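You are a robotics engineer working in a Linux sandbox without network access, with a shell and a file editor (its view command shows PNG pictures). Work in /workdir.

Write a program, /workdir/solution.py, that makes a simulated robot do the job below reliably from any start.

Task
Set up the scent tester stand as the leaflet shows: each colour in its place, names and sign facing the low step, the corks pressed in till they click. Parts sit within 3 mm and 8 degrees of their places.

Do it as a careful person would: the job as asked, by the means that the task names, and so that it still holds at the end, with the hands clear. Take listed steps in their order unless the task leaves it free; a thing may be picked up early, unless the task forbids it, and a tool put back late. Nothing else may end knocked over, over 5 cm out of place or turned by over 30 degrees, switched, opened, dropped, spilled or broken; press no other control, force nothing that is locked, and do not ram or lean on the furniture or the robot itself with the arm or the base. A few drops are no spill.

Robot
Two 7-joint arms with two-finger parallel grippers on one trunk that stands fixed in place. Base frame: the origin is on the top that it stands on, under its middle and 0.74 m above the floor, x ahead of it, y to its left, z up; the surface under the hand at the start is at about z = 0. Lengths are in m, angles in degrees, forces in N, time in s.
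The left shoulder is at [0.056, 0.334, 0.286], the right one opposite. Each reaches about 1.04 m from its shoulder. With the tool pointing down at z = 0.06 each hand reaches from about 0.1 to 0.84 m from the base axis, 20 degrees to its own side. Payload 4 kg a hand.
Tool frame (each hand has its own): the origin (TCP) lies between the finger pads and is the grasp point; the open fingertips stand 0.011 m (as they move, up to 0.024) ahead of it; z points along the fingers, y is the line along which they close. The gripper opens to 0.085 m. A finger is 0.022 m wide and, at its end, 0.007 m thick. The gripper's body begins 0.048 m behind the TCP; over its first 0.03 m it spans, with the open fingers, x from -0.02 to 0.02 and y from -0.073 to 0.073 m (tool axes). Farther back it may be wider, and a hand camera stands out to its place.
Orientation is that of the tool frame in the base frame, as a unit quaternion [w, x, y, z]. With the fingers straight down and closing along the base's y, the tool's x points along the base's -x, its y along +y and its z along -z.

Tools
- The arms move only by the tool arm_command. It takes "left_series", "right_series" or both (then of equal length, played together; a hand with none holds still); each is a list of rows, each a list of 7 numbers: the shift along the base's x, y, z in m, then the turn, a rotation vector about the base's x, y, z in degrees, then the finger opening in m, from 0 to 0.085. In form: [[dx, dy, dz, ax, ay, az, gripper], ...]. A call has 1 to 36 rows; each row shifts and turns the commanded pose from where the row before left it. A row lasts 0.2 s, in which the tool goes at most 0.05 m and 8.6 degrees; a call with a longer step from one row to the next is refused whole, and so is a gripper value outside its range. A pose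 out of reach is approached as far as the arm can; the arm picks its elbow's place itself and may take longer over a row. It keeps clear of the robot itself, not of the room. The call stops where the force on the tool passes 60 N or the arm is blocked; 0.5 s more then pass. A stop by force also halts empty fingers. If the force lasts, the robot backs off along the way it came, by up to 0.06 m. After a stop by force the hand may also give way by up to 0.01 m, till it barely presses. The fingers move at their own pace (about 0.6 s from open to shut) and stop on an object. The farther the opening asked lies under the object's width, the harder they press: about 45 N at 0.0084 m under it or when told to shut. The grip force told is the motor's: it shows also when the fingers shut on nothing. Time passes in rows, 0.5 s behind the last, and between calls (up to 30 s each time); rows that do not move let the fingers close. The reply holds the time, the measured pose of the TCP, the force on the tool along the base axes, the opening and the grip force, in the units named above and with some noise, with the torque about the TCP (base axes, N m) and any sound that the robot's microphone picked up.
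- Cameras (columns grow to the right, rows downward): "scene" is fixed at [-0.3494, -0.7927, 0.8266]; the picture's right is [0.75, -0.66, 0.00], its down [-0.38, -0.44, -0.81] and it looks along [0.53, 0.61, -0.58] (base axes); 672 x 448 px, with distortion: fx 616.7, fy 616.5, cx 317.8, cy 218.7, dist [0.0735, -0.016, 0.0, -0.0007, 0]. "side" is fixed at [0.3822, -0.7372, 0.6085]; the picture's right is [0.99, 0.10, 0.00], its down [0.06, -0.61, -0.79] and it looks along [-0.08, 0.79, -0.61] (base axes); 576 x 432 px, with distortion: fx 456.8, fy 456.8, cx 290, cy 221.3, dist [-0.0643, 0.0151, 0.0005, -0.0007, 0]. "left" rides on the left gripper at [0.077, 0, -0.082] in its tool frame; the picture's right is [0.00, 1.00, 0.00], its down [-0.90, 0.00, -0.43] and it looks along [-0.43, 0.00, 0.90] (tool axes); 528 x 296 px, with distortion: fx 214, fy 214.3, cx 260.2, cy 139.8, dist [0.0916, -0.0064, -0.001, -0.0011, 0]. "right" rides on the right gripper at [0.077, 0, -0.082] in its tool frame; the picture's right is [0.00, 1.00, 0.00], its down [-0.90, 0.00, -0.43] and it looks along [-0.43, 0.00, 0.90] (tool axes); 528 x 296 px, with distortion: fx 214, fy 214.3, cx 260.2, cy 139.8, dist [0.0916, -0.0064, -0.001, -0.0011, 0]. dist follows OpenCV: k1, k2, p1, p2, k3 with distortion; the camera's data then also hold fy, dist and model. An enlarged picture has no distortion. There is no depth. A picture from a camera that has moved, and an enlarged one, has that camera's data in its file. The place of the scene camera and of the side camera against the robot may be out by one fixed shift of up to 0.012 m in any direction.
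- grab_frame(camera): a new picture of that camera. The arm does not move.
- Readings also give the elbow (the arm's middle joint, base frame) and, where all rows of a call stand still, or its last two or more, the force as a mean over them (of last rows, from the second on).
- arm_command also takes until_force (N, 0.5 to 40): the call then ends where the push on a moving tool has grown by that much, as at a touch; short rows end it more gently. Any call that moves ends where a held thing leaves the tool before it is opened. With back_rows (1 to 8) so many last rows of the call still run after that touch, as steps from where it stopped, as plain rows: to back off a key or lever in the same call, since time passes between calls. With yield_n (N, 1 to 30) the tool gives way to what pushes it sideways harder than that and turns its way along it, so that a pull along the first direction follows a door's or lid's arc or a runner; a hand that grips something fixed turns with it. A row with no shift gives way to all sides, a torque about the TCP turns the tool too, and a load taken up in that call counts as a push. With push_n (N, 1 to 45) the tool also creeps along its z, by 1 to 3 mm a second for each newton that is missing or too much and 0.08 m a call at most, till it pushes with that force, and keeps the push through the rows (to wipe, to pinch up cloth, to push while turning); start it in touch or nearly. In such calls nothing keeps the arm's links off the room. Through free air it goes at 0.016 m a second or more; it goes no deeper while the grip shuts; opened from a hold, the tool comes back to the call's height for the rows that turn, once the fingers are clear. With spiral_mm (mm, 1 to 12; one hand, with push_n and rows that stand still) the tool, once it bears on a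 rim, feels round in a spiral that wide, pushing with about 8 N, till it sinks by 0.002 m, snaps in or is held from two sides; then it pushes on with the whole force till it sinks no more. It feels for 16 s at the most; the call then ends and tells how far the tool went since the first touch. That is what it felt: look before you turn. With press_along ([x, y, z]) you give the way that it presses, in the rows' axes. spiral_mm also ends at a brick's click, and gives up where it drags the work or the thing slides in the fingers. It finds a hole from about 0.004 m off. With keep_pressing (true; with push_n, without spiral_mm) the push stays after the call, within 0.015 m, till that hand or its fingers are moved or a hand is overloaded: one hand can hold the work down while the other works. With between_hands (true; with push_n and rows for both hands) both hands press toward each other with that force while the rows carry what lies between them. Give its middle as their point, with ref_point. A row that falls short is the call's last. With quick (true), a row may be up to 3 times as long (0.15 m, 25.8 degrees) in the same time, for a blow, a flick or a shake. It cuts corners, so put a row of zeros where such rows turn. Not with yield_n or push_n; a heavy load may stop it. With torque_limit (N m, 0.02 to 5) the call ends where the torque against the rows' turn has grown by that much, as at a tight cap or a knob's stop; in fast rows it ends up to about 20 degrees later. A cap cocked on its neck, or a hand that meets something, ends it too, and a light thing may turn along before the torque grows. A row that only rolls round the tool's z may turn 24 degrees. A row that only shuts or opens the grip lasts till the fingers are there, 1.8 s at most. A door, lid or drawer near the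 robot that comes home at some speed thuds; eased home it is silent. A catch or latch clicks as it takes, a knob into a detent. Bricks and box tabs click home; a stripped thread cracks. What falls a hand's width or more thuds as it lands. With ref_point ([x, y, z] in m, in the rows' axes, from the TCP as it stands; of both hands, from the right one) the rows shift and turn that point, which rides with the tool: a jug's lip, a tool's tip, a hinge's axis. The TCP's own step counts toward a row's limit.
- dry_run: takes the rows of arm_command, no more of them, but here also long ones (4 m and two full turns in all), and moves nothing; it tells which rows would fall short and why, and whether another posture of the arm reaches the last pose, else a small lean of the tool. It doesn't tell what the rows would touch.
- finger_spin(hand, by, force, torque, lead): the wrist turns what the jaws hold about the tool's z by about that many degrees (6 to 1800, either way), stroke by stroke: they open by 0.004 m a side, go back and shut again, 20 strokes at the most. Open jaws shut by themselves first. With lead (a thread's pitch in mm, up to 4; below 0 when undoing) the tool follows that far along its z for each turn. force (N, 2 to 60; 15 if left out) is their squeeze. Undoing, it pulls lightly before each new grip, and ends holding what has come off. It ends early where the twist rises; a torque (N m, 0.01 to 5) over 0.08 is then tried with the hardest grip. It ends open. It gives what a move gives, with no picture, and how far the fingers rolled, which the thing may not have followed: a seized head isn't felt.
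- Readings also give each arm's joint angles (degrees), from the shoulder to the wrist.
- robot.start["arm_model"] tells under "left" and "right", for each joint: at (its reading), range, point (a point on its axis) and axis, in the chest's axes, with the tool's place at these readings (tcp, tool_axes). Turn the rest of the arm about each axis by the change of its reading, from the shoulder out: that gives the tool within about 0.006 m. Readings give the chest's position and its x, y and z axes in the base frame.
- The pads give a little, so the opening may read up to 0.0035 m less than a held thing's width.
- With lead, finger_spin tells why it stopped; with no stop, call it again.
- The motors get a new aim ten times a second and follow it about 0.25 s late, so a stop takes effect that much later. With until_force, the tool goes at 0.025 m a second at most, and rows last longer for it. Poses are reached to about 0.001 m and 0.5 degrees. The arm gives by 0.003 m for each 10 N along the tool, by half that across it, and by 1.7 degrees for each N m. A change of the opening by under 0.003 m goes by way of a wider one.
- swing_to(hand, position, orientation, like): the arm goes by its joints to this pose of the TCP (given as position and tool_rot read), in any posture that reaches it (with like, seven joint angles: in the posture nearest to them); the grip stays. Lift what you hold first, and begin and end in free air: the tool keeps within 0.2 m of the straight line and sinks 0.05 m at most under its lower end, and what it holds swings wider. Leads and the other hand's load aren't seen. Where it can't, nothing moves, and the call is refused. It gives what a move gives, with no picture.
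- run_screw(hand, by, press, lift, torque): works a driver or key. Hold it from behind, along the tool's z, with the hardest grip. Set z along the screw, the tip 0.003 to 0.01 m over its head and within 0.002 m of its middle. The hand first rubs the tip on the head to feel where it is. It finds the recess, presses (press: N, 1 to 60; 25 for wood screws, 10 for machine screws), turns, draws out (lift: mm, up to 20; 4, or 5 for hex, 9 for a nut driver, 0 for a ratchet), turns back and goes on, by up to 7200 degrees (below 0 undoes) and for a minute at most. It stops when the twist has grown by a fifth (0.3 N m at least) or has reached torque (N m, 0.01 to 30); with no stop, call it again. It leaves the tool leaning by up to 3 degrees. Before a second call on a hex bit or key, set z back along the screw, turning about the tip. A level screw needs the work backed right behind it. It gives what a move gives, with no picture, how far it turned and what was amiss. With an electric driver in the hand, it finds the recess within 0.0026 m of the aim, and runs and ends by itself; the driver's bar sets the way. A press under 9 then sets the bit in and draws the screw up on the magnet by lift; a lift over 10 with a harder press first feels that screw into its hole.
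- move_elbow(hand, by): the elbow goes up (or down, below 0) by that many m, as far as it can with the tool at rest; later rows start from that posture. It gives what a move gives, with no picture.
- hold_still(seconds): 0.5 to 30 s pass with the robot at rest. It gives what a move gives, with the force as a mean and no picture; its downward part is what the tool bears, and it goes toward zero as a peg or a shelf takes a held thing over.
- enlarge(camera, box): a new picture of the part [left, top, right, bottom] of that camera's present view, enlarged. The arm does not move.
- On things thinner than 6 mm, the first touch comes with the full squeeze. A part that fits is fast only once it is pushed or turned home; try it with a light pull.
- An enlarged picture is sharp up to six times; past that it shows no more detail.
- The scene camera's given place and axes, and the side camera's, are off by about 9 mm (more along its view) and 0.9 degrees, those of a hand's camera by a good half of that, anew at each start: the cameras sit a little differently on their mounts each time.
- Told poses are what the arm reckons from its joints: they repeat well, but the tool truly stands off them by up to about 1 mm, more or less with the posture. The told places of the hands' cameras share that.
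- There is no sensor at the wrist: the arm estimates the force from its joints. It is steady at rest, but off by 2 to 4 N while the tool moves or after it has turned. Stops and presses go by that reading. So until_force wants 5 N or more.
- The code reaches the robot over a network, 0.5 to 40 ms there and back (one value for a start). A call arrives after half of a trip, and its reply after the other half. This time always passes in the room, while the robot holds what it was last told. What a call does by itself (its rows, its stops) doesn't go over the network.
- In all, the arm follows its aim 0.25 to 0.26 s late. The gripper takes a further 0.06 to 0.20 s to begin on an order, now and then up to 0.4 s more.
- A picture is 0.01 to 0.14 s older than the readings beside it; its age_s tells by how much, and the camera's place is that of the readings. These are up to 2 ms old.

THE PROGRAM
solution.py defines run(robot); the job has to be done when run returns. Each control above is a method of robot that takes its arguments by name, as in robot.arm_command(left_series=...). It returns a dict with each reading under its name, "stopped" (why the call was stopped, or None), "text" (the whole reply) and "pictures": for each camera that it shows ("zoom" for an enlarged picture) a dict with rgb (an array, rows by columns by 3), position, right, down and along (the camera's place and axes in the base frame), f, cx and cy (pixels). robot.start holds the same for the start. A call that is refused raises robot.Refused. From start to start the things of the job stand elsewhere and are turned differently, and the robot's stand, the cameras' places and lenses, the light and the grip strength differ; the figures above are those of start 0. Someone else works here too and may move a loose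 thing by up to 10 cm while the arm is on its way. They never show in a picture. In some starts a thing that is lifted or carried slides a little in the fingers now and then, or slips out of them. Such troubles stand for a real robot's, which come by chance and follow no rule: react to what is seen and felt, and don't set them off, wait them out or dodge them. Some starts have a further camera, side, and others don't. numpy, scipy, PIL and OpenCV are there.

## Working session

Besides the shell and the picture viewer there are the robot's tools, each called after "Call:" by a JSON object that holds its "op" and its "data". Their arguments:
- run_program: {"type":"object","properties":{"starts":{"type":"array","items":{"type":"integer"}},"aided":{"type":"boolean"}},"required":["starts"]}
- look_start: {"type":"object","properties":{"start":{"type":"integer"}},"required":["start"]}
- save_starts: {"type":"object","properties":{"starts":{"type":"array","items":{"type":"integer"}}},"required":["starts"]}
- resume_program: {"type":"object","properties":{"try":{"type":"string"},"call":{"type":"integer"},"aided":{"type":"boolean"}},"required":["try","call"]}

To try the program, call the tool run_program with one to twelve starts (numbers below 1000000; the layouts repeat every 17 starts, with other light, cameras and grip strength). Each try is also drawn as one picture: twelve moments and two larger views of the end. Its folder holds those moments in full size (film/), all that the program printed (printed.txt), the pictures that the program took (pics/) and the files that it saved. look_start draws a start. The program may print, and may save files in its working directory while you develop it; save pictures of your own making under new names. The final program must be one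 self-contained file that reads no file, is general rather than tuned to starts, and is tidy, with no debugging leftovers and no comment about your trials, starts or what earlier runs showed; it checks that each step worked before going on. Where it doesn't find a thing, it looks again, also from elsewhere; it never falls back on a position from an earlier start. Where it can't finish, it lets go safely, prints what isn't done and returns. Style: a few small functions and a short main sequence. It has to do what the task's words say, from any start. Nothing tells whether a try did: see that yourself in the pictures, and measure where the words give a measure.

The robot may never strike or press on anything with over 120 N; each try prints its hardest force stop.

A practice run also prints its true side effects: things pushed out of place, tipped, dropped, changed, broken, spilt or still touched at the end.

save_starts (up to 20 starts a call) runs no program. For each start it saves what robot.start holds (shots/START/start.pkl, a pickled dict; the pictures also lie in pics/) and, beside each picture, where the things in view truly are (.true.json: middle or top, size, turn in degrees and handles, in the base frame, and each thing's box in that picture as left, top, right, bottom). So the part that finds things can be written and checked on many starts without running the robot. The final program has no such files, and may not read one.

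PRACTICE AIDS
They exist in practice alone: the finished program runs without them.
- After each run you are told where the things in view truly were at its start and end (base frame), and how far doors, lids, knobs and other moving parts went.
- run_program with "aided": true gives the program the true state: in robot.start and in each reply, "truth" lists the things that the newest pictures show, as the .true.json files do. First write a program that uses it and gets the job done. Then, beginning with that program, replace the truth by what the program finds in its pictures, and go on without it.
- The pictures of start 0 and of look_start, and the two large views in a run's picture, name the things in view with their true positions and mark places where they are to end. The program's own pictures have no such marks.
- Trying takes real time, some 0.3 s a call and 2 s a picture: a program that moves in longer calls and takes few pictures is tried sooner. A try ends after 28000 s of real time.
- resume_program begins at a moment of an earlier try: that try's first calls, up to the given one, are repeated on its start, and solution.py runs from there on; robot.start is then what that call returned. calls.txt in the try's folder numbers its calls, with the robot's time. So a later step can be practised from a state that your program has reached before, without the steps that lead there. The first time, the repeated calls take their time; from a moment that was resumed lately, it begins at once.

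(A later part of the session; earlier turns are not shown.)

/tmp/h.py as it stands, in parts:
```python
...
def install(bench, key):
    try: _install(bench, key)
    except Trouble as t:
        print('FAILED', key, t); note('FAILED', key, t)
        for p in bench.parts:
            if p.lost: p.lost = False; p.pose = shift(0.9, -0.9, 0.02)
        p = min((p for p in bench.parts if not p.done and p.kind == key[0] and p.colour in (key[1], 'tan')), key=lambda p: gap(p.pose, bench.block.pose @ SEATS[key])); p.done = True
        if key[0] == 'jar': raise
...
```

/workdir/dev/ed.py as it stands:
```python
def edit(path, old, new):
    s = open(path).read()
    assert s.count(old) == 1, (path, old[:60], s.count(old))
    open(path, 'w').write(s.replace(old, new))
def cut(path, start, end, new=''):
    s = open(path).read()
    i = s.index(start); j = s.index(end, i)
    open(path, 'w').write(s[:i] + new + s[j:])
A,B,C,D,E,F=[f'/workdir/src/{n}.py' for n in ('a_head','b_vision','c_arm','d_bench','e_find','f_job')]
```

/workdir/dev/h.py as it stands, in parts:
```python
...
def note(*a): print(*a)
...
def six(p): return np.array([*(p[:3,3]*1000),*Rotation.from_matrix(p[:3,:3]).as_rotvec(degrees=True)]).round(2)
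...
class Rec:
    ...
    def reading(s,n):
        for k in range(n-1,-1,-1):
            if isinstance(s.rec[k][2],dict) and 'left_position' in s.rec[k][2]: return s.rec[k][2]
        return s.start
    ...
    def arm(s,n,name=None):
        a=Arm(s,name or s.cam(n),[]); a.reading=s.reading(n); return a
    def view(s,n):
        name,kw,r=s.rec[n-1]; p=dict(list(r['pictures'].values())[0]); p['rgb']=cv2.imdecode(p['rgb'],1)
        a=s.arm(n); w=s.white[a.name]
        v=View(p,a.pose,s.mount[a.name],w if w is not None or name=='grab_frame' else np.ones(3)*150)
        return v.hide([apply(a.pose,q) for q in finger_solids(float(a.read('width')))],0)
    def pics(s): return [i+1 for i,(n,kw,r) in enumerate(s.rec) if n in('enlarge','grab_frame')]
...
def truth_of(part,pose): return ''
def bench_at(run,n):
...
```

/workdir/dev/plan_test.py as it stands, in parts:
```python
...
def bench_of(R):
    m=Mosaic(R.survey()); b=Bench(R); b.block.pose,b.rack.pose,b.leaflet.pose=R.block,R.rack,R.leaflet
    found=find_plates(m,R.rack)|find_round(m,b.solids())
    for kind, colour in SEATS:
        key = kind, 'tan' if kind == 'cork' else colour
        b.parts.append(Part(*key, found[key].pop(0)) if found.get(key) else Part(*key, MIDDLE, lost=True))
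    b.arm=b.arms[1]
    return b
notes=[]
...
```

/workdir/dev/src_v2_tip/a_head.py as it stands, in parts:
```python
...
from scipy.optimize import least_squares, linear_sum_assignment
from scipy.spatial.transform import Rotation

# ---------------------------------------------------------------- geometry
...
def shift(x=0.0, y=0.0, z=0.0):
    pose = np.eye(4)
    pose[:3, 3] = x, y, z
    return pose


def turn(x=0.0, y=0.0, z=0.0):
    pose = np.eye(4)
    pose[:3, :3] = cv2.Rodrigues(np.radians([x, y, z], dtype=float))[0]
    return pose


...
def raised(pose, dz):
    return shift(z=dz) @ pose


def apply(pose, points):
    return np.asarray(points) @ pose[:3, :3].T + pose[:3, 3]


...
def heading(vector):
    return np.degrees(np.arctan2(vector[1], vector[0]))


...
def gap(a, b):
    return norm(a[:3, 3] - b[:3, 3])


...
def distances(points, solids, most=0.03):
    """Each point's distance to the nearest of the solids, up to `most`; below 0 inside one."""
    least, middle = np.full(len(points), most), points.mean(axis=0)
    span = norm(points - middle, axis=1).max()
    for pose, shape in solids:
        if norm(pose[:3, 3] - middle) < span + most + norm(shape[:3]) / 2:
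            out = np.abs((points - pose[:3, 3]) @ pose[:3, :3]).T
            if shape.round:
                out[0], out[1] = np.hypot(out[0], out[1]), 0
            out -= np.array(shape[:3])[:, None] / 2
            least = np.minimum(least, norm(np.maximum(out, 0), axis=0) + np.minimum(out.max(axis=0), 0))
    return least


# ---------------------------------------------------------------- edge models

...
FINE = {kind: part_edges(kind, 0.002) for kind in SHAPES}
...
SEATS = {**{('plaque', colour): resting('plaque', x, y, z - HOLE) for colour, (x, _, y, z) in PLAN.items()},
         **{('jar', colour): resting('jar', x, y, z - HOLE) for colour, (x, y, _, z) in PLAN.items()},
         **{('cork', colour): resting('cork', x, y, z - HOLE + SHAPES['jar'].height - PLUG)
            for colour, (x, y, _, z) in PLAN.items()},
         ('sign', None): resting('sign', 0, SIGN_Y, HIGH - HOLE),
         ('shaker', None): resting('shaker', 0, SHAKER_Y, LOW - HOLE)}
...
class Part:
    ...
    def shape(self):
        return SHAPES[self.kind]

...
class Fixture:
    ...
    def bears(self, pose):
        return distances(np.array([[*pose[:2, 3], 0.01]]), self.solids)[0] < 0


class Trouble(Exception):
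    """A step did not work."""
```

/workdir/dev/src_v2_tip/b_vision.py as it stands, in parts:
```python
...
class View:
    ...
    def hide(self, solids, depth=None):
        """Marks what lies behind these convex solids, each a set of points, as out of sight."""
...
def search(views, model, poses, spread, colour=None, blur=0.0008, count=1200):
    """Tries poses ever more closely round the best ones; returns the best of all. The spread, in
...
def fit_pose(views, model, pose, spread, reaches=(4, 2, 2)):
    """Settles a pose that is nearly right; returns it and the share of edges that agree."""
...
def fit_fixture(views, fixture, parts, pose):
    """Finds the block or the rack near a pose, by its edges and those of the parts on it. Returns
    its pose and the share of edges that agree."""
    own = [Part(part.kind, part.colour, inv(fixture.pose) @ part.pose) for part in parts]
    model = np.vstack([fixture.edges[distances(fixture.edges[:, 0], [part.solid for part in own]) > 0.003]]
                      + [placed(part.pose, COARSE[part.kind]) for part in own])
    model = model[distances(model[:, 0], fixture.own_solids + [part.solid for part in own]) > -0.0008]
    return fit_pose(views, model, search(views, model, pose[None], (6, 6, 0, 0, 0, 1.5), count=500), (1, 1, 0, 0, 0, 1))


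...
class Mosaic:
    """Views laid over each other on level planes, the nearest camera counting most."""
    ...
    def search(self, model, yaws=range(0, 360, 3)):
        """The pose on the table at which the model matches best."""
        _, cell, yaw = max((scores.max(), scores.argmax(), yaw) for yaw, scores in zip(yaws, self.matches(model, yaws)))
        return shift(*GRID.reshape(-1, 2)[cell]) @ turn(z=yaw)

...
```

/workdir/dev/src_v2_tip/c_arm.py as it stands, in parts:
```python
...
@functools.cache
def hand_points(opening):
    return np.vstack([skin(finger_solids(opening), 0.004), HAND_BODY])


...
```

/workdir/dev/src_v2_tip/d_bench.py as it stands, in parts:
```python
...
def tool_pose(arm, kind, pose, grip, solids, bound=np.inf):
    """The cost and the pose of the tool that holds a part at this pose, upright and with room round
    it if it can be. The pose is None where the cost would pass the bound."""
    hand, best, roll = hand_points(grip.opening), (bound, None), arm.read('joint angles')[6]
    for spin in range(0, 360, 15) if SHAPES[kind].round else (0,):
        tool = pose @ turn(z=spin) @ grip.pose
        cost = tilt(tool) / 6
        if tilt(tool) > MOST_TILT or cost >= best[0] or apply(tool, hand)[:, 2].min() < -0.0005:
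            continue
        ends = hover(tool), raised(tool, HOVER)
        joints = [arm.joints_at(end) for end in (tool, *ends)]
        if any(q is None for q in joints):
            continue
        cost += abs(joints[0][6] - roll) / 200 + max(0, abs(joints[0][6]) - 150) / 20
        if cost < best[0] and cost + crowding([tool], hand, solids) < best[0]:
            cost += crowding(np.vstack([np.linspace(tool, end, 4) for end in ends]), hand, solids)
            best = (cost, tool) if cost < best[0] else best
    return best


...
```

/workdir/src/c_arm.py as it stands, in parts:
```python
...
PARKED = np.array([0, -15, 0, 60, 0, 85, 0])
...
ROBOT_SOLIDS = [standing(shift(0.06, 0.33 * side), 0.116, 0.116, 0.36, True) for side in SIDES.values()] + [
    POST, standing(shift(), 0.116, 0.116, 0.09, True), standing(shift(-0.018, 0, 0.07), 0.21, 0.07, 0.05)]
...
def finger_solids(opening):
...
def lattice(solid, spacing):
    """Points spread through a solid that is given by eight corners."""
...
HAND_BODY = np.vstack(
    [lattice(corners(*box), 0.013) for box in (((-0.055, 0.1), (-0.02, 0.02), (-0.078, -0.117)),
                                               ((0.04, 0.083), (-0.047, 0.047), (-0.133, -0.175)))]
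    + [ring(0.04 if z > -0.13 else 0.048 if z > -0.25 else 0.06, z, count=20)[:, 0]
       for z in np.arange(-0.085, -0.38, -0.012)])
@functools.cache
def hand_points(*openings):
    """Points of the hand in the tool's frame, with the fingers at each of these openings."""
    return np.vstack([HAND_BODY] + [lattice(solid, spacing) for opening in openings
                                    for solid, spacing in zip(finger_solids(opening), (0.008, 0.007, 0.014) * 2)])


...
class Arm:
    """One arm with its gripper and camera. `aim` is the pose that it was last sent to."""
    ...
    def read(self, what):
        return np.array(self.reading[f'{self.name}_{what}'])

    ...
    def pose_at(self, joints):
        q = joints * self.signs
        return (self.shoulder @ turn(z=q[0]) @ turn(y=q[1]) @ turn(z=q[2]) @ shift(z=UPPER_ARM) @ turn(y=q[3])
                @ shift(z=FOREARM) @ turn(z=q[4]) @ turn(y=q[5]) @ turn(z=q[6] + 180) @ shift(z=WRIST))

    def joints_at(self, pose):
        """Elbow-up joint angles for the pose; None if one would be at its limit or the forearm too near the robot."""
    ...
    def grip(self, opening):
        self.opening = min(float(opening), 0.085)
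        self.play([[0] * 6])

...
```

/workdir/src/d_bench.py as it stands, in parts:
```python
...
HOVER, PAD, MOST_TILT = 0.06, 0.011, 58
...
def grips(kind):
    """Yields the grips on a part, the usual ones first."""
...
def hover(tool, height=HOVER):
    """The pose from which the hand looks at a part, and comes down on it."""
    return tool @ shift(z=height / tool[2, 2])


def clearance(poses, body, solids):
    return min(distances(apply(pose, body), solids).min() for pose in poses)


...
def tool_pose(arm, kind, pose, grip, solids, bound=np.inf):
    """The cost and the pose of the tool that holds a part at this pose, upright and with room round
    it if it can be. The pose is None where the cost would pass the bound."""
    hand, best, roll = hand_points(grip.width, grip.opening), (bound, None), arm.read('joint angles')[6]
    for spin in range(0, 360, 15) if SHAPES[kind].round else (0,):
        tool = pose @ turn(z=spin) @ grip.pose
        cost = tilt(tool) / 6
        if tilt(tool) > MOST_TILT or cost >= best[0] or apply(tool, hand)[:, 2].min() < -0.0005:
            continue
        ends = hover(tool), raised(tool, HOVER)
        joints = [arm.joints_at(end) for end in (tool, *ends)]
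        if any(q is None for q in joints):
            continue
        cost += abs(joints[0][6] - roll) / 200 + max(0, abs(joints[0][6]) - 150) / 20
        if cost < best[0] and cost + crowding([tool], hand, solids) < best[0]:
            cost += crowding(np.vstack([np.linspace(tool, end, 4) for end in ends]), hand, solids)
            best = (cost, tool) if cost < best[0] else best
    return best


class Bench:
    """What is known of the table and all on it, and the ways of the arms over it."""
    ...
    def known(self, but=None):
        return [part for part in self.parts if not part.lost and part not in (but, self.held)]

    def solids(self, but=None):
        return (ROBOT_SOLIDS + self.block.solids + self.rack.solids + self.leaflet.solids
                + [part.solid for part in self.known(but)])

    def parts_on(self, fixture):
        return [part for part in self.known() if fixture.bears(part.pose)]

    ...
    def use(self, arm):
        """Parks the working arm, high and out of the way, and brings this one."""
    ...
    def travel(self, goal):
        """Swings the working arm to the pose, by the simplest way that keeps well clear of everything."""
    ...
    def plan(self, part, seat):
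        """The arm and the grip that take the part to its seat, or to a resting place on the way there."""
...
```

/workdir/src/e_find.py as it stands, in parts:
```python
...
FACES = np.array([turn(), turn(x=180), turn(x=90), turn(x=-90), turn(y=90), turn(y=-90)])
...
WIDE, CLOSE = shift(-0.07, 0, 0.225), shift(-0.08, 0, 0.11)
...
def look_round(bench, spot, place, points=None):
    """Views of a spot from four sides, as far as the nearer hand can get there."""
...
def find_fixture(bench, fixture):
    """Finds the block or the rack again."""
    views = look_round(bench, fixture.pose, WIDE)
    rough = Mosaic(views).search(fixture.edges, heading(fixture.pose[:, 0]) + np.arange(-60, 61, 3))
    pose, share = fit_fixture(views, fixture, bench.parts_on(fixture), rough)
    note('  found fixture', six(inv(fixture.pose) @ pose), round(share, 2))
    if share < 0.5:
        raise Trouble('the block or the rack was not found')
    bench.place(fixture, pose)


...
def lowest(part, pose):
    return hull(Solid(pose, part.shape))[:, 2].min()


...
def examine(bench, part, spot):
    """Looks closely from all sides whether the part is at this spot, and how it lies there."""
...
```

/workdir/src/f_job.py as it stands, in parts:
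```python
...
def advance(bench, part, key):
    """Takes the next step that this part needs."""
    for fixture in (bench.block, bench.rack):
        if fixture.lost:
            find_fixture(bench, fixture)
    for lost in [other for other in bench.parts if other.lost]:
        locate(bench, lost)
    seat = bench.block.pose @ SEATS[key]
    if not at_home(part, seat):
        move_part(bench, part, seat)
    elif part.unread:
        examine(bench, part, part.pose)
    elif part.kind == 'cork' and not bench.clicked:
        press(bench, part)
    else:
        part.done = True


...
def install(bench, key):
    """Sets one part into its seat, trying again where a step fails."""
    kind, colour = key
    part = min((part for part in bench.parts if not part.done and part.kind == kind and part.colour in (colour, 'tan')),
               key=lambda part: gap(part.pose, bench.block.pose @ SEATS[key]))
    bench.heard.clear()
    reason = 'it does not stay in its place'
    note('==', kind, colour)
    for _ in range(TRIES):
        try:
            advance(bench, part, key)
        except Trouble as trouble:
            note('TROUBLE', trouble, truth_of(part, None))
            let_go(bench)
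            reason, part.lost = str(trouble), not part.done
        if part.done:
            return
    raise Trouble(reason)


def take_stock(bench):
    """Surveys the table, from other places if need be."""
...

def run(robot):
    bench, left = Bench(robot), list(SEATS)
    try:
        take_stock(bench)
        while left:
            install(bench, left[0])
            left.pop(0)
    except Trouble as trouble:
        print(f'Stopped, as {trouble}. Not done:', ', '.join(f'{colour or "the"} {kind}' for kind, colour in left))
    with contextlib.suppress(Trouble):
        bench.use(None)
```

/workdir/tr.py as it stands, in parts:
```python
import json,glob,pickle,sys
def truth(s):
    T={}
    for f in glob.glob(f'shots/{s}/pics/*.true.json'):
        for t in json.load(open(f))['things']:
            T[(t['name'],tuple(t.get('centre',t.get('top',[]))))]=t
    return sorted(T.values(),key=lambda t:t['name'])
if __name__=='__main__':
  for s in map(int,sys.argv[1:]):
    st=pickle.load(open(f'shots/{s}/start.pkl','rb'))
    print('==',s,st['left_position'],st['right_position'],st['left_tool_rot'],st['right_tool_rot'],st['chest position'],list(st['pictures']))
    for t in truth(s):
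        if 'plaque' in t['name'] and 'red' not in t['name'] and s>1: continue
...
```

```bash
cd /workdir && python3 - <<'EOF'
exec(open('/workdir/dev/ed.py').read())
edit(A, "from scipy.spatial.transform import Rotation\n", "from scipy.spatial.distance import cdist\nfrom scipy.spatial.transform import Rotation\n")
cut(A, "    least, middle = np.full(len(points), most), points.mean", "# ---------------------------------------------------------------- edge models", '''    least = np.full(len(points), most)
    middles, sizes = np.reshape([(pose[:3, 3], shape[:3]) for pose, shape in solids], (-1, 2, 3)).swapaxes(0, 1)
    near = cdist(middles, points) < most + norm(sizes, axis=1, keepdims=True) / 2
    for k in np.flatnonzero(near.any(axis=1)):
        out = np.abs(solids[k].pose[:3, :3].T @ (points[near[k]] - middles[k]).T)
        if solids[k].shape.round:
            out[0], out[1] = np.hypot(out[0], out[1]), 0
        out -= sizes[k, :, None] / 2
        least[near[k]] = np.minimum(least[near[k]], norm(np.maximum(out, 0), axis=0) + np.minimum(out.max(axis=0), 0))
    return least


''')
edit(C, '''def hand_points(*openings):
    """Points of the hand in the tool's frame, with the fingers at each of these openings."""
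    return np.vstack([HAND_BODY] + [lattice(solid, spacing) for opening in openings
                                    for solid, spacing in zip(finger_solids(opening), (0.008, 0.007, 0.014) * 2)])
''', '''def hand_points(opening):
    return np.vstack([HAND_BODY, *map(lattice, finger_solids(opening), (0.008, 0.007, 0.014) * 2)])
''')
edit(D, "hand, best, roll = hand_points(grip.width, grip.opening), (bound, None)", "hand, best, roll = hand_points(grip.opening), (bound, None)")
edit(D, """            best = (cost, tool) if cost < best[0] else best
""", """            if cost < best[0] and clearance([tool], hand_points(grip.width), solids) > -0.001:
                best = cost, tool
""")
edit(B, """    return fit_pose(views, model, search(views, model, pose[None], (6, 6, 0, 0, 0, 1.5), count=500), (1, 1, 0, 0, 0, 1))
""", """    for _ in range(3):
        start, pose = pose, search(views, model, pose[None], (6, 6, 0, 0, 0, 1.5), count=500)
        if gap(start, pose) < 0.004:
            break
    return fit_pose(views, model, pose, (1, 1, 0, 0, 0, 1))
""")
edit(E, """    pose, share = fit_fixture(views, fixture, bench.parts_on(fixture), rough)
""", """    pose, share = max((fit_fixture(views, fixture, bench.parts_on(fixture), start) for start in (fixture.pose, rough)),
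                      key=lambda found: found[1])
""")
edit(F, """            note('TROUBLE', trouble, truth_of(part, None))
""", """            note('TROUBLE', trouble, truth_of(part, None))
            for fixture in (bench.block, bench.rack):
                fixture.lost |= fixture.bears(bench.arm.pose)
""")
EOF
cat > /tmp/t.py <<'EOF'
exec(open('/workdir/dev/h.py').read())
for run in sys.argv[1:]:
  st=[int(l.split()[0]) for l in open(f'/workdir/runs/{run}/states.txt')]
  log=open(f'/workdir/runs/{run}/log.txt').read()
  for m in re.finditer(r'^(\d+)   rough',log,re.M):
    e=int(m[1]); n=max(k for k in st if k<e)
    b=bench_at(run,n); R=b.R
    ks=[k for k in R.pics() if n<k<=e and R.rec[k-1][0]=='grab_frame']
    if len(ks)!=4: continue
    views=[R.view(k).hide(map(hull,[p.solid for p in b.known()])) for k in ks]
    for name,f in (('block',b.block),('rack',b.rack)):
        if gap(b.part.pose,f.pose)>0.17: continue
        t=time.time(); rough=Mosaic(views).search(f.edges, heading(f.pose[:,0])+np.arange(-60,61,3))
        res=[fit_fixture(views,f,b.parts_on(f),s) for s in (f.pose,rough)]
        print(run,n,name,'rough',six(inv(f.pose)@rough)[[0,1,5]].round(),*[(six(inv(f.pose)@p)[[0,1,5]].round(1).tolist(),round(float(s),2)) for p,s in res],round(time.time()-t,1))
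EOF
(python3 /tmp/t.py 022_start24 022_start27 021_start22 > /tmp/o1 2>&1 &); python3 /tmp/t.py 022_start25 022_start26 > /tmp/o2 2>&1; sleep 20; cat /tmp/o1 /tmp/o2
```

```text
022_start24 186 rack rough [ 0.  0. -0.] ([-0.3, -0.4, -0.1], 0.87) ([-0.3, -0.4, -0.1], 0.87) 2.1
022_start24 328 block rough [-0. -0.  0.] ([0.5, 0.0, 0.3], 0.92) ([0.5, 0.0, 0.3], 0.92) 4.7
022_start24 443 block rough [-1. -1.  0.] ([-0.1, -0.2, -0.0], 0.9) ([-0.1, -0.2, -0.0], 0.9) 5.3
022_start27 94 rack rough [ 2. -3. -0.] ([0.8, -1.9, -0.4], 0.87) ([0.8, -1.9, -0.4], 0.87) 1.7
022_start27 150 rack rough [-4.  0. -0.] ([-2.7, -0.9, -0.8], 0.79) ([-2.7, -0.9, -0.8], 0.79) 2.0
022_start27 239 block rough [17.  1. -0.] ([16.6, 0.9, 1.2], 0.95) ([16.6, 0.9, 1.2], 0.95) 6.3
022_start27 295 block rough [-0.  1. -0.] ([-0.2, 0.0, 0.0], 0.95) ([-0.2, 0.0, 0.0], 0.95) 2.7
022_start27 675 block rough [ 0.  1. -0.] ([-0.4, 0.1, -0.2], 0.88) ([-0.4, 0.1, -0.2], 0.88) 5.5
022_start27 910 rack rough [ 1. -1. -0.] ([-0.2, -0.6, -0.0], 0.79) ([-0.2, -0.6, -0.0], 0.79) 1.7
022_start27 987 block rough [-0.  3. -0.] ([-0.4, 2.3, 0.2], 0.86) ([-0.4, 2.3, 0.2], 0.86) 6.0
021_start22 116 rack rough [ 0. -1. -0.] ([0.1, 0.3, 0.2], 0.83) ([0.1, 0.3, 0.2], 0.82) 2.1
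022_start25 70 rack rough [-0. -0.  0.] ([-1.2, 0.1, 0.2], 0.85) ([-1.2, 0.1, 0.2], 0.86) 2.3
022_start25 286 rack rough [ 1.  1. -0.] ([0.3, 0.4, 0.1], 0.94) ([0.3, 0.4, 0.1], 0.94) 2.0
022_start25 486 block rough [ 1. -0.  0.] ([-0.2, 0.1, 0.0], 0.9) ([-0.2, 0.1, 0.0], 0.9) 3.4
022_start25 887 block rough [ 1. -0. -0.] ([0.6, -0.0, -0.1], 0.89) ([0.6, -0.0, -0.1], 0.89) 5.1
022_start25 923 block rough [ 1. -0. -0.] ([0.2, -0.2, 0.0], 0.86) ([0.2, -0.2, 0.0], 0.86) 5.2
022_start26 143 rack rough [-2. -1. -0.] ([-1.3, -0.4, 0.0], 0.89) ([-1.3, -0.4, 0.0], 0.89) 2.4
022_start26 428 block rough [-1. -1.  0.] ([-0.6, -0.2, 0.0], 0.9) ([-0.6, -0.2, 0.0], 0.9) 4.7
022_start26 490 block rough [-0.  0.  0.] ([0.4, 0.5, -0.0], 0.89) ([0.4, 0.5, 0.0], 0.89) 5.0
022_start26 617 block rough [ 0. -0. -0.] ([0.4, 0.2, 0.0], 0.88) ([0.4, 0.2, 0.0], 0.88) 4.9
022_start26 729 rack rough [-1. -1.  0.] ([-1.0, -0.4, -0.0], 0.84) ([-1.0, -0.4, -0.0], 0.84) 1.5
```

```bash
cd /workdir && python3 - <<'EOF'
exec(open('/workdir/dev/ed.py').read())
edit(E, """    pose, share = max((fit_fixture(views, fixture, bench.parts_on(fixture), start) for start in (fixture.pose, rough)),
                      key=lambda found: found[1])
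""", """    pose, share = fit_fixture(views, fixture, bench.parts_on(fixture), rough)
""")
edit(F, """        examine(bench, part, part.pose)
    elif part.kind == 'cork' and""", """        examine(bench, part, part.pose)
        part.unread = False
    elif part.kind == 'cork' and""")
s=open(F).read(); s=s[:s.index("def run(robot):")]+'''def check_sign(bench):
    """Looks at the tall sign once more, as a jolt to the block can tip it, and sets it right if need be."""
    sign = next(part for part in bench.parts if part.kind == 'sign')
    sign.done, sign.unread = False, True
    install(bench, ('sign', None))


def run(robot):
    bench = Bench(robot)
    try:
        take_stock(bench)
        for key in SEATS:
            install(bench, key)
        check_sign(bench)
    except Trouble as trouble:
        left = ', '.join(f'{part.colour or "the"} {part.kind}' for part in bench.parts if not part.done)
        print(f'Stopped, as {trouble}. Not in place: {left or "all parts"}.')
    with contextlib.suppress(Trouble):
        bench.use(None)
'''
open(F,'w').write(s)
EOF
cat > /tmp/t.py <<'EOF'
exec(open('/workdir/dev/h.py').read())
def go(run,n,pose):
    b=bench_at(run,n); p=b.part; p.lost=False
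    p.pose=shift(*np.array(pose[:3])/1000)@turn(*pose[3:]); print('==',run,n,p.kind,p.colour)
    for k in range(4):
        t=time.time()
        try: pl=b.plan(p,b.seat)
        except Trouble as e: print(e); break
        print('   t',round(time.time()-t,1)); p.pose=pl.goal; b.arm=pl.arm
        if pl.goal is b.seat: break
def after(run,n): return [int(l.split()[0]) for l in open(f'/workdir/runs/{run}/states.txt') if int(l.split()[0])>=n][0]
go('022_start25',1318,[156.9,260.3,21.9,-11.8,-121.4,121.43])
go('022_start24',after('022_start24',526),[423.8,-11.7,16,-2.5,-126.0,126.09])
import cProfile
cProfile.run("go('022_start24',after('022_start24',727),[129.9,36.8,9.5,119.6,134.4,0])",'/tmp/prof')
import pstats; pstats.Stats('/tmp/prof').sort_stats('cumtime').print_stats(14)
EOF
(python3 /tmp/t.py > /tmp/o1 2>&1 &) ; time python3 dev/plan_test.py $(ls runs | grep -E "^(009|011|012)" | sed -n '1p;4p;6p;14p') > /tmp/o2 2>&1; sleep 30; cat /tmp/o1 | cut -c1-200;  sed 's/grip \[[^]]*\]//; s/  */ /g' /tmp/o2 | cut -c1-130
```

```text
== 022_start25 1318 shaker None
  plan right 73.0 grip [  10.91    0.     -2.    127.28   -0.   -127.28] w 0.044 tilt 15 goal [ 220.    360.     22.     -0.   -127.28  127.28]
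   t 6.3
  plan right 24.5 grip [  8.94   0.    19.58 159.66  -0.   -83.11] w 0.044 tilt 35 goal seat
   t 0.6
== 022_start24 530 cork tan
  plan left 21.3 grip [ 10.41   0.    21.38 159.66  -0.   -83.11] w 0.032 tilt 35 goal seat
   t 0.9
== 022_start24 731 cork tan
  plan left 141.1 grip [ -7.38  -0.   -16.91  54.13   0.   171.67] w 0.032 tilt 35 goal [ 180.   -160.     16.    -69.28  -69.28   69.28]
   t 18.3
  plan left 66.0 grip [  12.32    0.      2.5   127.28   -0.   -127.28] w 0.032 tilt 0 goal [ 220. -320.   16.  -90.   -0.   -0.]
   t 9.3
  plan left 20.5 grip [  7.38   0.    24.41 171.67  -0.   -54.13] w 0.032 tilt 55 goal seat
   t 0.9
Wed Dec 23 08:25:52 2026    /tmp/prof

         15772438 function calls (15772408 primitive calls) in 28.533 seconds

   Ordered by: cumulative time
   List reduced from 226 to 14 due to restriction <14>

   ncalls  tottime  percall  cumtime  percall filename:lineno(function)
        1    0.000    0.000   28.534   28.534 {built-in method builtins.exec}
        1    0.014    0.014   28.534   28.534 <string>:1(<module>)
        1    0.000    0.000   28.519   28.519 /tmp/t.py:2(go)
        3    0.001    0.000   28.470    9.490 /workdir/src/d_bench.py:238(plan)
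       69    0.023    0.000   28.461    0.412 /workdir/src/d_bench.py:203(carry)
     9325    0.793    0.000   28.285    0.003 /workdir/src/d_bench.py:81(tool_pose)
    53781    7.918    0.000   15.291    0.000 /workdir/src/a_head.py:89(distances)
    12729    0.012    0.000   14.524    0.001 /workdir/src/d_bench.py:55(clearance)
    20463    0.020    0.000   14.514    0.001 {built-in method builtins.min}
    47102    0.055    0.000   14.493    0.000 /workdir/src/d_bench.py:56(<genexpr>)
     9691    0.017    0.000   13.262    0.001 /workdir/src/d_bench.py:75(crowding)
    65454    0.981    0.000    6.834    0.000 /workdir/src/c_arm.py:106(joints_at)
   486031    0.969    0.000    4.176    0.000 /workdir/src/a_head.py:34(turn)


===== 009_start1
('plaque', 'blue') [358.7 333.1] plan left 6.6 w 0.005 tilt 0 goal seat 0.0
('plaque', 'black') [304.61 343.04] plan left 6.9 w 0.005 tilt 12 goal seat 0.1
switches 5
===== 009_start2
('plaque', 'blue') [321.33 353.42] plan left 7.7 w 0.005 tilt 0 goal seat 0.1
('plaque', 'green') [258.87 405.62] plan right 8.5 w 0.005 tilt 12 goal seat 0.1
('plaque', 'purple') [313.39 412.9 ] plan left 7.8 w 0.005 tilt 0 goal seat 0.1
('jar', 'blue') [ 70. 214.] plan right 7.8 w 0.038 tilt 12 goal seat 0.3
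('jar', 'green') [ -26. -128.] plan left 17.7 w 0.038 tilt 35 goal seat 0.5
('cork', 'red') [100. 22.] plan right 10.9 w 0.032 tilt 22 goal seat 0.7
('cork', 'black') [ 64. -226.] plan left 5.4 w 0.032 tilt 12 goal seat 0.2
('cork', 'purple') [ 158. -292.] plan left 5.1 w 0.032 tilt 12 goal seat 0.2
('shaker', None) [60. 84.] plan right 9.8 w 0.044 tilt 22 goal seat 0.4
switches 8
===== 009_start6
('plaque', 'blue') [250.28 292.98] plan right 5.3 w 0.005 tilt 0 goal seat 0.0
('plaque', 'yellow') [258.92 233.61] plan right 5.2 w 0.005 tilt 0 goal seat 0.0
('plaque', 'purple') [241.64 352.35] plan right 33.2 w 0.005 tilt 0 goal [293.87 23.76 53. -0. -0. -91.33] 3.8
('plaque', 'purple') [293.87 23.76] plan left 7.9 w 0.005 tilt 12 goal seat 0.2
('jar', 'yellow') [ 152. -330.] plan left 8.3 w 0.038 tilt 22 goal seat 0.3
('jar', 'black') [ 10. -246.] plan left 30.7 w 0.038 tilt 45 goal seat 1.4
('cork', 'yellow') [ 64. -144.] plan left 7.3 w 0.032 tilt 12 goal seat 0.5
('cork', 'purple') [ 222. -384.] plan left 5.1 w 0.032 tilt 12 goal seat 0.3
('shaker', None) [ 64. 228.] plan right 8.8 w 0.044 tilt 12 goal seat 0.3
switches 4
===== 012_start15
('plaque', 'red') [283.01 375.93] plan right 7.7 w 0.005 tilt 12 goal seat 0.1
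('plaque', 'blue') [349.22 423.27] plan left 7.2 w 0.005 tilt 0 goal seat 0.1
('plaque', 'yellow') [336.83 364.57] plan left 9.7 w 0.005 tilt 12 goal seat 0.1
('plaque', 'purple') [361.61 481.98] plan left 10.6 w 0.005 tilt 22 goal seat 0.1
('jar', 'purple') [ 254. -202.] plan right 6.7 w 0.038 tilt 12 goal seat 0.6
('cork', 'green') [76. 78.] plan right 6.9 w 0.032 tilt 12 goal seat 0.4
('shaker', None) [184. 434.] plan right 6.9 w 0.044 tilt 12 goal seat 0.3
switches 4
real	0m28.802s
user	0m27.593s
sys	0m1.195s
```

```bash
cd /workdir && sed -n '/^def tool_pose/,/^class Bench/p' src/d_bench.py; cat > /tmp/t.py <<'EOF'
exec(open('/workdir/dev/plan_test.py').read().split("if __name__")[0])
R=Rec('009_start6'); b=bench_of(R)
p=[p for p in b.parts if p.kind=='jar' and p.colour=='black'][0]
for g in list(grips('jar'))[:8]:
    for a in b.arms:
        c,t=tool_pose(a,'jar',p.pose,g,b.solids(but=p))
        print(six(g.pose),a.name,round(c,1), None if t is None else [round(distances(apply(t,hand_points(g.opening)),[s]).min(),4) for s in ROBOT_SOLIDS])
EOF
python3 /tmp/t.py
```

```text
def tool_pose(arm, kind, pose, grip, solids, bound=np.inf):
    """The cost and the pose of the tool that holds a part at this pose, upright and with room round
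    it if it can be. The pose is None where the cost would pass the bound."""
    hand, best, roll = hand_points(grip.opening), (bound, None), arm.read('joint angles')[6]
    for spin in range(0, 360, 15) if SHAPES[kind].round else (0,):
        tool = pose @ turn(z=spin) @ grip.pose
        cost = tilt(tool) / 6
        if tilt(tool) > MOST_TILT or cost >= best[0] or apply(tool, hand)[:, 2].min() < -0.0005:
            continue
        ends = hover(tool), raised(tool, HOVER)
        joints = [arm.joints_at(end) for end in (tool, *ends)]
        if any(q is None for q in joints):
            continue
        cost += abs(joints[0][6] - roll) / 200 + max(0, abs(joints[0][6]) - 150) / 20
        if cost < best[0] and cost + crowding([tool], hand, solids) < best[0]:
            cost += crowding(np.vstack([np.linspace(tool, end, 4) for end in ends]), hand, solids)
            if cost < best[0] and clearance([tool], hand_points(grip.width), solids) > -0.001:
                best = cost, tool
    return best


class Bench:
[  0.    0.   19.7 180.    0.    0. ] left inf None
[  0.    0.   19.7 180.    0.    0. ] right inf None
[  0.    0.   27.7 180.    0.    0. ] left inf None
[  0.    0.   27.7 180.    0.    0. ] right inf None
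[ -2.43   0.    21.49 179.01   0.    18.82] left inf None
[ -2.43   0.    21.49 179.01   0.    18.82] right inf None
[ -2.43   0.    29.49 179.01   0.    18.82] left inf None
[ -2.43   0.    29.49 179.01   0.    18.82] right inf None
[  2.43   0.    21.49 179.01  -0.   -18.82] left inf None
[  2.43   0.    21.49 179.01  -0.   -18.82] right inf None
[  2.43   0.    29.49 179.01  -0.   -18.82] left inf None
[  2.43   0.    29.49 179.01  -0.   -18.82] right inf None
[ -4.38   0.    22.17 176.69   0.    34.35] left inf None
[ -4.38   0.    22.17 176.69   0.    34.35] right inf None
[ -4.38   0.    30.17 176.69   0.    34.35] left inf None
[ -4.38   0.    30.17 176.69   0.    34.35] right inf None
```

```bash
cd /workdir && sed -i 's/least = np.full(len(points), most)$/least = np.full(len(points), most, float)/' src/a_head.py && (python3 dev/plan_test.py $(ls runs | grep -E "^(009|011|012)" | sed -n '1,9p') > /tmp/o1 2>&1 &) ; python3 dev/plan_test.py $(ls runs | grep -E "^(009|011|012)" | sed -n '10,19p') > /tmp/o2 2>&1; sleep 5; cat /tmp/o1 /tmp/o2 | sed 's/grip \[[^]]*\]//; s/  */ /g' | awk '/=====/{print} /plan/{for(i=1;i<=NF;i++) if($i=="plan" && $(i+2)>8) print} /!!!/{print}' | cut -c1-130
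```

```text
===== 009_start1
===== 009_start11
('jar', 'black') [ 86. -452.] plan right 16.1 w 0.038 tilt 35 goal seat 0.3
===== 009_start13
('cork', 'yellow') [ 138. -312.] plan left 11.6 w 0.032 tilt 22 goal seat 0.4
===== 009_start2
('plaque', 'green') [258.87 405.62] plan right 8.5 w 0.005 tilt 12 goal seat 0.1
('cork', 'red') [100. 22.] plan right 10.9 w 0.032 tilt 22 goal seat 1.1
===== 009_start3
===== 009_start6
('plaque', 'purple') [241.64 352.35] plan right 33.2 w 0.005 tilt 0 goal [293.87 23.76 53. -0. -0. -91.33] 4.2
('jar', 'yellow') [ 152. -330.] plan left 8.3 w 0.038 tilt 22 goal seat 0.3
===== 009_start8
===== 009_start9
===== 011_start1
===== 012_start0
===== 012_start10
===== 012_start12
('jar', 'yellow') [ 148. -362.] plan left 10.8 w 0.038 tilt 22 goal seat 0.3
===== 012_start14
('plaque', 'purple') [289.51 362.85] plan right 9.4 w 0.005 tilt 12 goal seat 0.1
===== 012_start15
('plaque', 'yellow') [336.83 364.57] plan left 9.7 w 0.005 tilt 12 goal seat 0.1
('plaque', 'purple') [361.61 481.98] plan left 10.6 w 0.005 tilt 22 goal seat 0.1
===== 012_start2
('plaque', 'green') [259.24 405.91] plan right 8.5 w 0.005 tilt 12 goal seat 0.1
('cork', 'red') [100. 22.] plan right 10.9 w 0.032 tilt 22 goal seat 1.1
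===== 012_start3
===== 012_start4
===== 012_start5
===== 012_start7
```

```bash
cd /workdir && cat > dev/sim.py <<'EOF'
# kinematic dry run of the job, without pictures
exec(open('/workdir/dev/plan_test.py').read().split("if __name__")[0])
import copy
count={'swing':0}
def _set(arm,q):
    p=arm.pose_at(q); arm.reading=dict(arm.reading)
    arm.reading[arm.name+'_position']=p[:3,3]; arm.reading[arm.name+'_tool_rot']=Rotation.from_matrix(p[:3,:3]).as_quat(scalar_first=True); arm.reading[arm.name+'_joint angles']=np.array(q,float); arm.aim=p
def _swing(arm,q): count['swing']+=1; _set(arm,q)
def _goto(arm,pose):
    q=arm.joints_at(pose)
    if q is None: raise Trouble('sim: out of reach')
    _set(arm,q)
Arm.swing=_swing
Arm.grip=lambda a,o: setattr(a,'opening',min(o,0.085))
Bench.look=lambda *a,**k: None
def sim_part(b,p,seat,steps):
    for k in range(6):
        pl=b.plan(p,seat); steps.append((round(pl.cost),'drag' if not pl.grip.width else 'seat' if pl.goal is seat else 'rest'))
        b.use(pl.arm); a=b.arm; a.grip(pl.grip.opening); b.travel(hover(pl.pick))
        if pl.grip.width:
            _goto(a,raised(pl.pick,HOVER)); b.held,b.grip=p,pl.grip; a.opening=0
            tool=tool_pose(a,p.kind,pl.goal,pl.grip,b.solids())[1]
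            if tool is None: raise Trouble('put: no pose')
            b.travel(raised(tool,HOVER)); a.opening=pl.grip.opening; p.pose=tool@inv(pl.grip.pose); b.held=None; _goto(a,hover(tool))
        else:
            _goto(a,raised(pl.goal@inv(p.pose)@pl.pick,0.03)); p.pose=pl.goal
        if pl.goal is not seat or p.kind=='sign':
            p.lost=True; v=look_round(b,p.pose,CLOSE); p.lost=False
            if len(v)<4: steps.append(f'views{len(v)}')
        if pl.goal is seat: return
    raise Trouble('too many steps')
def fallen(b,p,seat,rng):
    for _ in range(1000):
        s=rng.choice([0,0,0,0.3,0.6,1]); xy=p.pose[:2,3]*(1-s)+seat[:2,3]*s+rng.normal(0,0.04,2)
        pose=shift(*xy)@turn(z=rng.uniform(0,360))@FACES[rng.choice([2,3] if not p.shape.round else [1,2,2,3] if p.kind=='cork' else [2,3,2,3,1])]
        for z in (0,0.018):
            q=raised(pose,z-lowest(p,pose)+1e-4)
            if distances(apply(q,FINE[p.kind][:,0]),b.solids(but=p)).min()>0 and (z==0 or b.rack.bears(q)): return q
def start(run):
    b=bench_of(Rec(run)); b.arm=None
    for a in b.arms: _set(a,PARKED)
    b.use(b.arms[1]); return b
if __name__=='__main__':
  odds=float(sys.argv[1]); rng=np.random.default_rng(int(sys.argv[2]))
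  for run in sys.argv[3:]:
    b=start(run); count['swing']=0; t0=time.time(); print('=====',run,flush=True)
    for key in SEATS:
        seat=b.block.pose@SEATS[key]
        p=min([p for p in b.parts if not p.done and p.kind==key[0] and p.colour in (key[1],'tan')],key=lambda p:gap(p.pose,seat))
        notes.clear(); steps=[]; drop=rng.random()<odds and p.kind!='sign'; t=time.time()
        try:
            if drop:
                p.pose=fallen(b,p,seat,rng); at=six(p.pose).round()
                p.lost=True; v=[len(look_round(b,p.pose,x)) for x in (WIDE,CLOSE)]; p.lost=False
                if v!=[4,4]: steps.append(v)
            sim_part(b,p,seat,steps)
        except Trouble as e:
            steps.append(f'!!!! {e}'); b.held=None; _set(b.arm,b.arm.joints_at(b.arm.ready))
        tr=[n[1:] for n in notes if 'travel' in n[0]]
        if drop or tr or len(steps)>1: print(*key,at if drop else '',steps,tr,round(time.time()-t),flush=True)
        p.pose=seat; p.done=True
    b.use(None); print('swings',count['swing'],round(time.time()-t0))
EOF
L=$(ls runs | grep -E "^(009|011|012)"); (python3 dev/sim.py 0 0 $(echo "$L" | sed -n '1,9p') > /tmp/o1 2>&1 &) ; python3 dev/sim.py 0 0 $(echo "$L" | sed -n '10,19p') > /tmp/o2 2>&1; sleep 8; cat /tmp/o1 /tmp/o2 | sed 's/np.float64//g' | cut -c1-200
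```

```text
===== 009_start1
swings 86 4
===== 009_start11
swings 77 4
===== 009_start13
swings 80 4
===== 009_start2
cork red  [(11, 'seat')] [((0.004), [(-0.0056), (0.028)], 2)] 1
swings 98 6
===== 009_start3
swings 86 4
===== 009_start6
plaque purple  [(31, 'rest'), (6, 'seat')] [] 4
jar black  [(6, 'seat')] [((-0.012), [(0.028), (0.0154)], 3), ((-0.004), [(0.0026), (0.0199)], 3)] 1
swings 84 9
===== 009_start8
swings 94 5
===== 009_start9
swings 76 4
===== 011_start1
swings 85 4
===== 012_start0
swings 87 4
===== 012_start10
swings 81 4
===== 012_start12
swings 82 4
===== 012_start14
swings 84 4
===== 012_start15
swings 85 5
===== 012_start2
cork red  [(11, 'seat')] [((0.004), [(-0.0056), (0.028)], 2)] 1
swings 97 6
===== 012_start3
swings 86 4
===== 012_start4
swings 82 4
===== 012_start5
swings 95 4
===== 012_start7
swings 85 4
```

```bash
cd /workdir && L=$(ls runs | grep -E "^(009|011|012)"); (timeout 560 python3 dev/sim.py 0.4 1 $(echo "$L" | sed -n '1,9p') > /tmp/o1 2>&1 &) ; timeout 560 python3 dev/sim.py 0.4 2 $(echo "$L" | sed -n '10,19p') > /tmp/o2 2>&1; sleep 8; cat /tmp/o1 /tmp/o2 | sed 's/np.float64//g; s/  */ /g; s/\. / /g' | grep -v "^swings" | grep -v "\] \[([0-9]*, 'seat')\] \[\]" | cut -c1-200; cat /tmp/o1 /tmp/o2 | grep -c "\] \["
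```

```text
===== 009_start1
plaque green [330 414 21 70 -68 -68.] [(0, 'drag'), (154, 'rest'), (85, 'rest'), (31, 'seat')] [] 14
plaque black [298 326 21 -82 -45 45.] [(82, 'rest'), (26, 'seat')] [] 7
jar blue [ 257 -307 19 -68 -72 72.] [(73, 'rest'), (20, 'seat')] [] 9
cork red [504 98 16 -78 -54 54.] [(66, 'rest'), (21, 'seat')] [] 11
cork green [ 239 -175 10 167 -68 -0.] [(84, 'rest'), (21, 'seat')] [] 19
cork black [ 435 -276 16 -51 92 -92.] [(29, 'seat')] [((0.002), [(0.028), (-0.0021)], 2), ((-0.0033), [(0.028), (0.0132)], 3)] 2
cork purple [ 222 -210 16 -89 -18 18.] [(23, 'seat')] [((-0.0113), [(0.0132), (0.0241)], 3)] 1
shaker None [214 111 22 -80 -50 50.] [(21, 'seat')] [((-0.009), [(0.028), (0.0115)], 4)] 2
===== 009_start11
plaque red [316 132 21 68 71 71.] [(49, 'rest'), (1, 'seat')] [] 2
plaque yellow [347 187 21 17 119 119.] [(85, 'rest'), (29, 'seat')] [] 6
jar blue [ 470 -334 19 76 57 57.] [(65, 'rest'), (20, 'seat')] [] 10
===== 009_start13
plaque blue [412 371 21 90 -3 -3.] ['!!!! no hand can get at it'] [] 2
plaque yellow [395 282 21 -87 27 -27.] [(152, 'rest'), (84, 'rest'), (30, 'seat')] [] 11
plaque black [332 282 21 -71 66 -66.] [(136, 'rest'), (133, 'rest'), (133, 'rest'), (133, 'rest'), (133, 'rest'), (133, 'rest'), '!!!! too many steps'] [] 35
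plaque purple [356 403 21 88 21 21.] [(0, 'drag'), (0, 'drag'), (25, 'seat')] [] 8
jar purple [173 28 19 162 79 0.] [(88, 'rest'), (25, 'seat')] [] 21
cork blue [ 93 -207 10 148 102 0.] [(84, 'rest'), (21, 'seat')] [] 15
===== 009_start2
plaque green [ 290 378 21 35 -107 -107.] ['!!!! no hand can get at it'] [] 2
plaque purple [323 383 21 75 60 60.] [(70, 'rest'), (23, 'seat')] [] 6
jar yellow [249 -26 19 165 73 0.] [(82, 'rest'), (20, 'seat')] [((-0.003), [(0.024), (0.028)], 3), ((-0.0198), [(0.028), (0.028)], 5)] 23
jar black [ 515 -273 19 -88 21 -21.] [(65, 'rest'), (19, 'seat')] [] 9
cork red [119 -14 16 -81 -46 46.] [(74, 'rest'), (21, 'seat')] [] 10
cork blue [ 302 -115 10 178 -30 -0.] [(83, 'rest'), (21, 'seat')] [] 22
cork green [ 468 -137 10 163 76 0.] [(82, 'rest'), (21, 'seat')] [] 21
cork black [ 120 -229 16 89 13 13.] [(76, 'rest'), (21, 'seat')] [] 10
cork purple [ 149 -334 10 147 -103 -0.] [(84, 'rest'), (21, 'seat')] [] 12
shaker None [ 106 85 24 148 -103 -0.] [(92, 'rest'), (22, 'seat')] [] 20
===== 009_start3
plaque blue [355 258 21 69 69 69.] [(90, 'rest'), 'views3', (31, 'seat')] [] 6
plaque black [327 272 21 -63 -79 79.] [(53, 'rest'), (1, 'seat')] [((0.002), [(0.028), (-0.0018)], 2), ((0.0004), [(-0.002), (0.028)], 4)] 5
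jar green [ 224 -213 19 -16 119 -119.] [(66, 'rest'), (19, 'seat')] [] 10
cork green [ 368 -244 16 77 -56 -56.] [(67, 'rest'), (21, 'seat')] [] 12
===== 009_start6
plaque red [159 203 3 -88 23 -23.] [(0, 'drag'), 'views3', '!!!! no hand can get at it'] [] 5
plaque green [207 199 21 -64 76 -76.] [(153, 'rest'), (47, 'rest'), '!!!! there is no free way'] [(-inf, [(0.028), (0.0169)], None)] 8
plaque black [187 277 21 -87 27 -27.] [(151, 'rest'), (100, 'rest'), (31, 'seat'), '!!!! there is no free way'] [(-inf, [(0.028), (0.0128)], None)] 11
plaque purple [(31, 'rest'), (6, 'seat')] [] 4
jar red [ 167 -142 19 -74 61 -61.] [(70, 'rest'), (19, 'seat')] [] 9
jar blue [ 342 -237 19 138 -116 -0.] [(81, 'rest'), (19, 'seat')] [] 22
jar black [ 21 -239 19 -90 -7 7.] [(77, 'rest'), (24, 'seat')] [((-0.0034), [(0.0112), (0.028)], 4), ((-0.0101), [(0.028), (0.0142)], 4)] 8
jar purple [ 350 -419 19 -68 -71 71.] [(72, 'rest'), (26, 'seat')] [((-0.0054), [(0.0187), (0.028)], 5)] 9
cork blue [381 -4 16 86 -32 -32.] [(69, 'rest'), (21, 'seat')] [] 10
shaker None [ 64 170 22 -54 -89 89.] [(37, 'rest'), '!!!! there is no free way'] [(-inf, [(0.028), (0.0279)], None)] 3
===== 009_start8
plaque yellow [407 251 21 -63 78 -78.] [(130, 'rest'), (27, 'seat')] [] 6
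jar yellow [374 26 19 80 50 50.] [(0, 'drag'), (66, 'rest'), (20, 'seat')] [] 13
cork red [353 182 16 85 -36 -36.] [(0, 'drag'), (67, 'rest'), (21, 'seat')] [] 16
cork blue [174 192 16 75 -59 -59.] [(77, 'rest'), (23, 'seat')] [] 8
===== 009_start9
plaque red [322 254 3 82 44 44.] [(62, 'rest'), (20, 'seat')] [] 4
plaque blue [399 229 21 89 -19 -19.] [(51, 'rest'), (1, 'seat')] [] 2
plaque green [317 194 3 -61 -81 81.] [(81, 'rest'), (27, 'seat')] [] 6
plaque black [263 308 3 7 124 124.] [(80, 'rest'), (27, 'seat')] [] 7
===== 012_start0
plaque black [377 329 21 55 -87 -87.] [(151, 'rest'), (147, 'rest'), (86, 'rest'), (31, 'seat')] [] 16
===== 012_start10
plaque green [325 394 21 87 28 28.] [(68, 'rest'), (2, 'seat')] [] 5
cork blue [512 31 16 61 81 81.] [(67, 'rest'), (23, 'seat')] [((-0.0057), [(0.028), (0.0107)], 3)] 13
cork black [203 -36 16 86 31 31.] [(0, 'drag'), (23, 'seat')] [] 3
===== 012_start12
plaque blue [354 261 21 -77 55 -55.] [(83, 'rest'), (22, 'seat')] [((0.002), [(0.028), (-0.0026)], 2), ((-0.0182), [(0.028), (0.028)], 3)] 5
jar yellow [ 176 -309 19 148 102 0.] [(141, 'rest'), 'views3', (68, 'rest'), (20, 'seat')] [] 22
===== 012_start14
plaque blue [303 317 21 -55 88 -88.] [(151, 'rest'), (80, 'rest'), (29, 'seat')] [] 10
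jar red [ 642 -360 19 90 -11 -11.] [(67, 'rest'), (19, 'seat')] [] 8
jar yellow [ 41 -107 19 120 -134 -0.] [(81, 'rest'), (19, 'seat')] [] 17
jar black [467 16 19 81 48 48.] [(67, 'rest'), (20, 'seat')] [] 9
jar purple [200 -22 19 -46 -97 97.] [(43, 'rest'), (0, 'seat')] [] 3
cork red [ 405 -100 10 86 -158 -0.] [(86, 'rest'), (21, 'seat')] [] 20
cork yellow [ 232 -138 16 -29 -111 111.] [(67, 'rest'), (22, 'seat')] [] 11
cork black [ 411 -323 16 55 88 88.] [(23, 'seat')] [((-0.0057), [(0.028), (0.0061)], 3)] 2
cork purple [ 161 -359 10 157 -88 -0.] [(84, 'rest'), (21, 'seat')] [((-0.0139), [(0.0069), (0.028)], 4)] 12
===== 012_start15
plaque red [229 406 3 50 94 94.] [(128, 'rest'), (50, 'rest'), (8, 'seat')] [] 5
plaque green [311 504 21 -65 75 -75.] [(134, 'rest'), (131, 'rest'), (131, 'rest'), (51, 'rest'), (2, 'seat')] [] 25
jar yellow [ 162 -236 19 85 159 0.] [(85, 'rest'), (22, 'seat')] [] 13
jar black [ 516 -169 19 -51 93 -93.] [(66, 'rest'), (20, 'seat'), '!!!! there is no free way'] [(-inf, [(0.028), (0.0255)], None)] 10
jar purple [218 -72 19 93 154 0.] [(85, 'rest'), (23, 'seat')] [] 21
cork red [349 29 16 31 109 109.] [(67, 'rest'), (21, 'seat')] [] 11
cork green [115 105 16 12 121 121.] [(69, 'rest'), (21, 'seat')] [] 11
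cork yellow [ 185 66 16 -40 103 -103.] [(0, 'drag'), (22, 'seat')] [] 4
===== 012_start2
plaque blue [288 377 21 -70 -68 68.] ['!!!! no hand can get at it'] [] 2
plaque yellow [334 283 21 87 27 27.] [(70, 'rest'), (21, 'seat')] [] 7
plaque black [280 310 21 -69 70 -70.] [(80, 'rest'), (26, 'seat')] [((-0.0103), [(0.028), (0.0108)], 3)] 8
jar red [ 151 -5 19 -32 -109 109.] [(76, 'rest'), (19, 'seat')] [] 10
jar blue [ 49 174 19 -43 -100 100.] [(66, 'rest'), (21, 'seat')] [] 10
jar green [ 30 -194 19 52 -91 -91.] [(20, 'seat'), '!!!! there is no free way'] [(-inf, [(0.028), (0.0177)], None)] 2
cork red [ 91 37 10 153 95 0.] ['!!!! no hand can get at it'] [] 16
===== 012_start3
plaque green [343 270 21 -89 -13 13.] [(86, 'rest'), (29, 'seat')] [] 7
jar red [ 421 -353 19 102 -148 -0.] [(81, 'rest'), (19, 'seat')] [] 17
jar green [ 163 -167 19 88 -21 -21.] [(67, 'rest'), (20, 'seat')] [] 10
cork blue [235 -86 16 58 -84 -84.] [(73, 'rest'), (21, 'seat')] [] 14
cork purple [ 451 -236 16 -59 84 -84.] [(67, 'rest'), (21, 'seat')] [] 13
===== 012_start4
plaque blue [383 347 21 51 -92 -92.] ['!!!! no hand can get at it'] [] 3
plaque yellow [322 231 3 -86 -32 32.] [(67, 'rest'), (21, 'seat')] [] 9
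jar purple [ 450 -116 19 163 -76 -0.] [(81, 'rest'), (20, 'seat')] [] 26
cork purple [ 440 -354 16 81 45 45.] [(44, 'rest'), (2, 'seat')] [((0.002), [(0.028), (-0.0016)], 2)] 3
===== 012_start5
plaque red [391 173 21 75 60 60.] [(84, 'rest'), (27, 'seat')] [] 5
plaque blue [470 185 21 -75 -59 59.] [(72, 'rest'), (23, 'seat')] [] 7
plaque yellow [454 239 21 84 37 37.] [(67, 'rest'), (21, 'seat')] [] 4
plaque black [395 314 21 -67 73 -73.] [(135, 'rest'), (132, 'rest'), (147, 'rest'), (148, 'rest'), (68, 'rest'), (22, 'seat')] [] 27
jar red [ 365 -418 19 -78 -54 54.] [(64, 'rest'), (21, 'seat')] [] 9
jar yellow [ 200 -127 19 88 -20 -20.] [(72, 'rest'), (20, 'seat')] [] 10
cork blue [ 370 -151 16 -62 80 -80.] [(73, 'rest'), (21, 'seat')] [] 12
125
```

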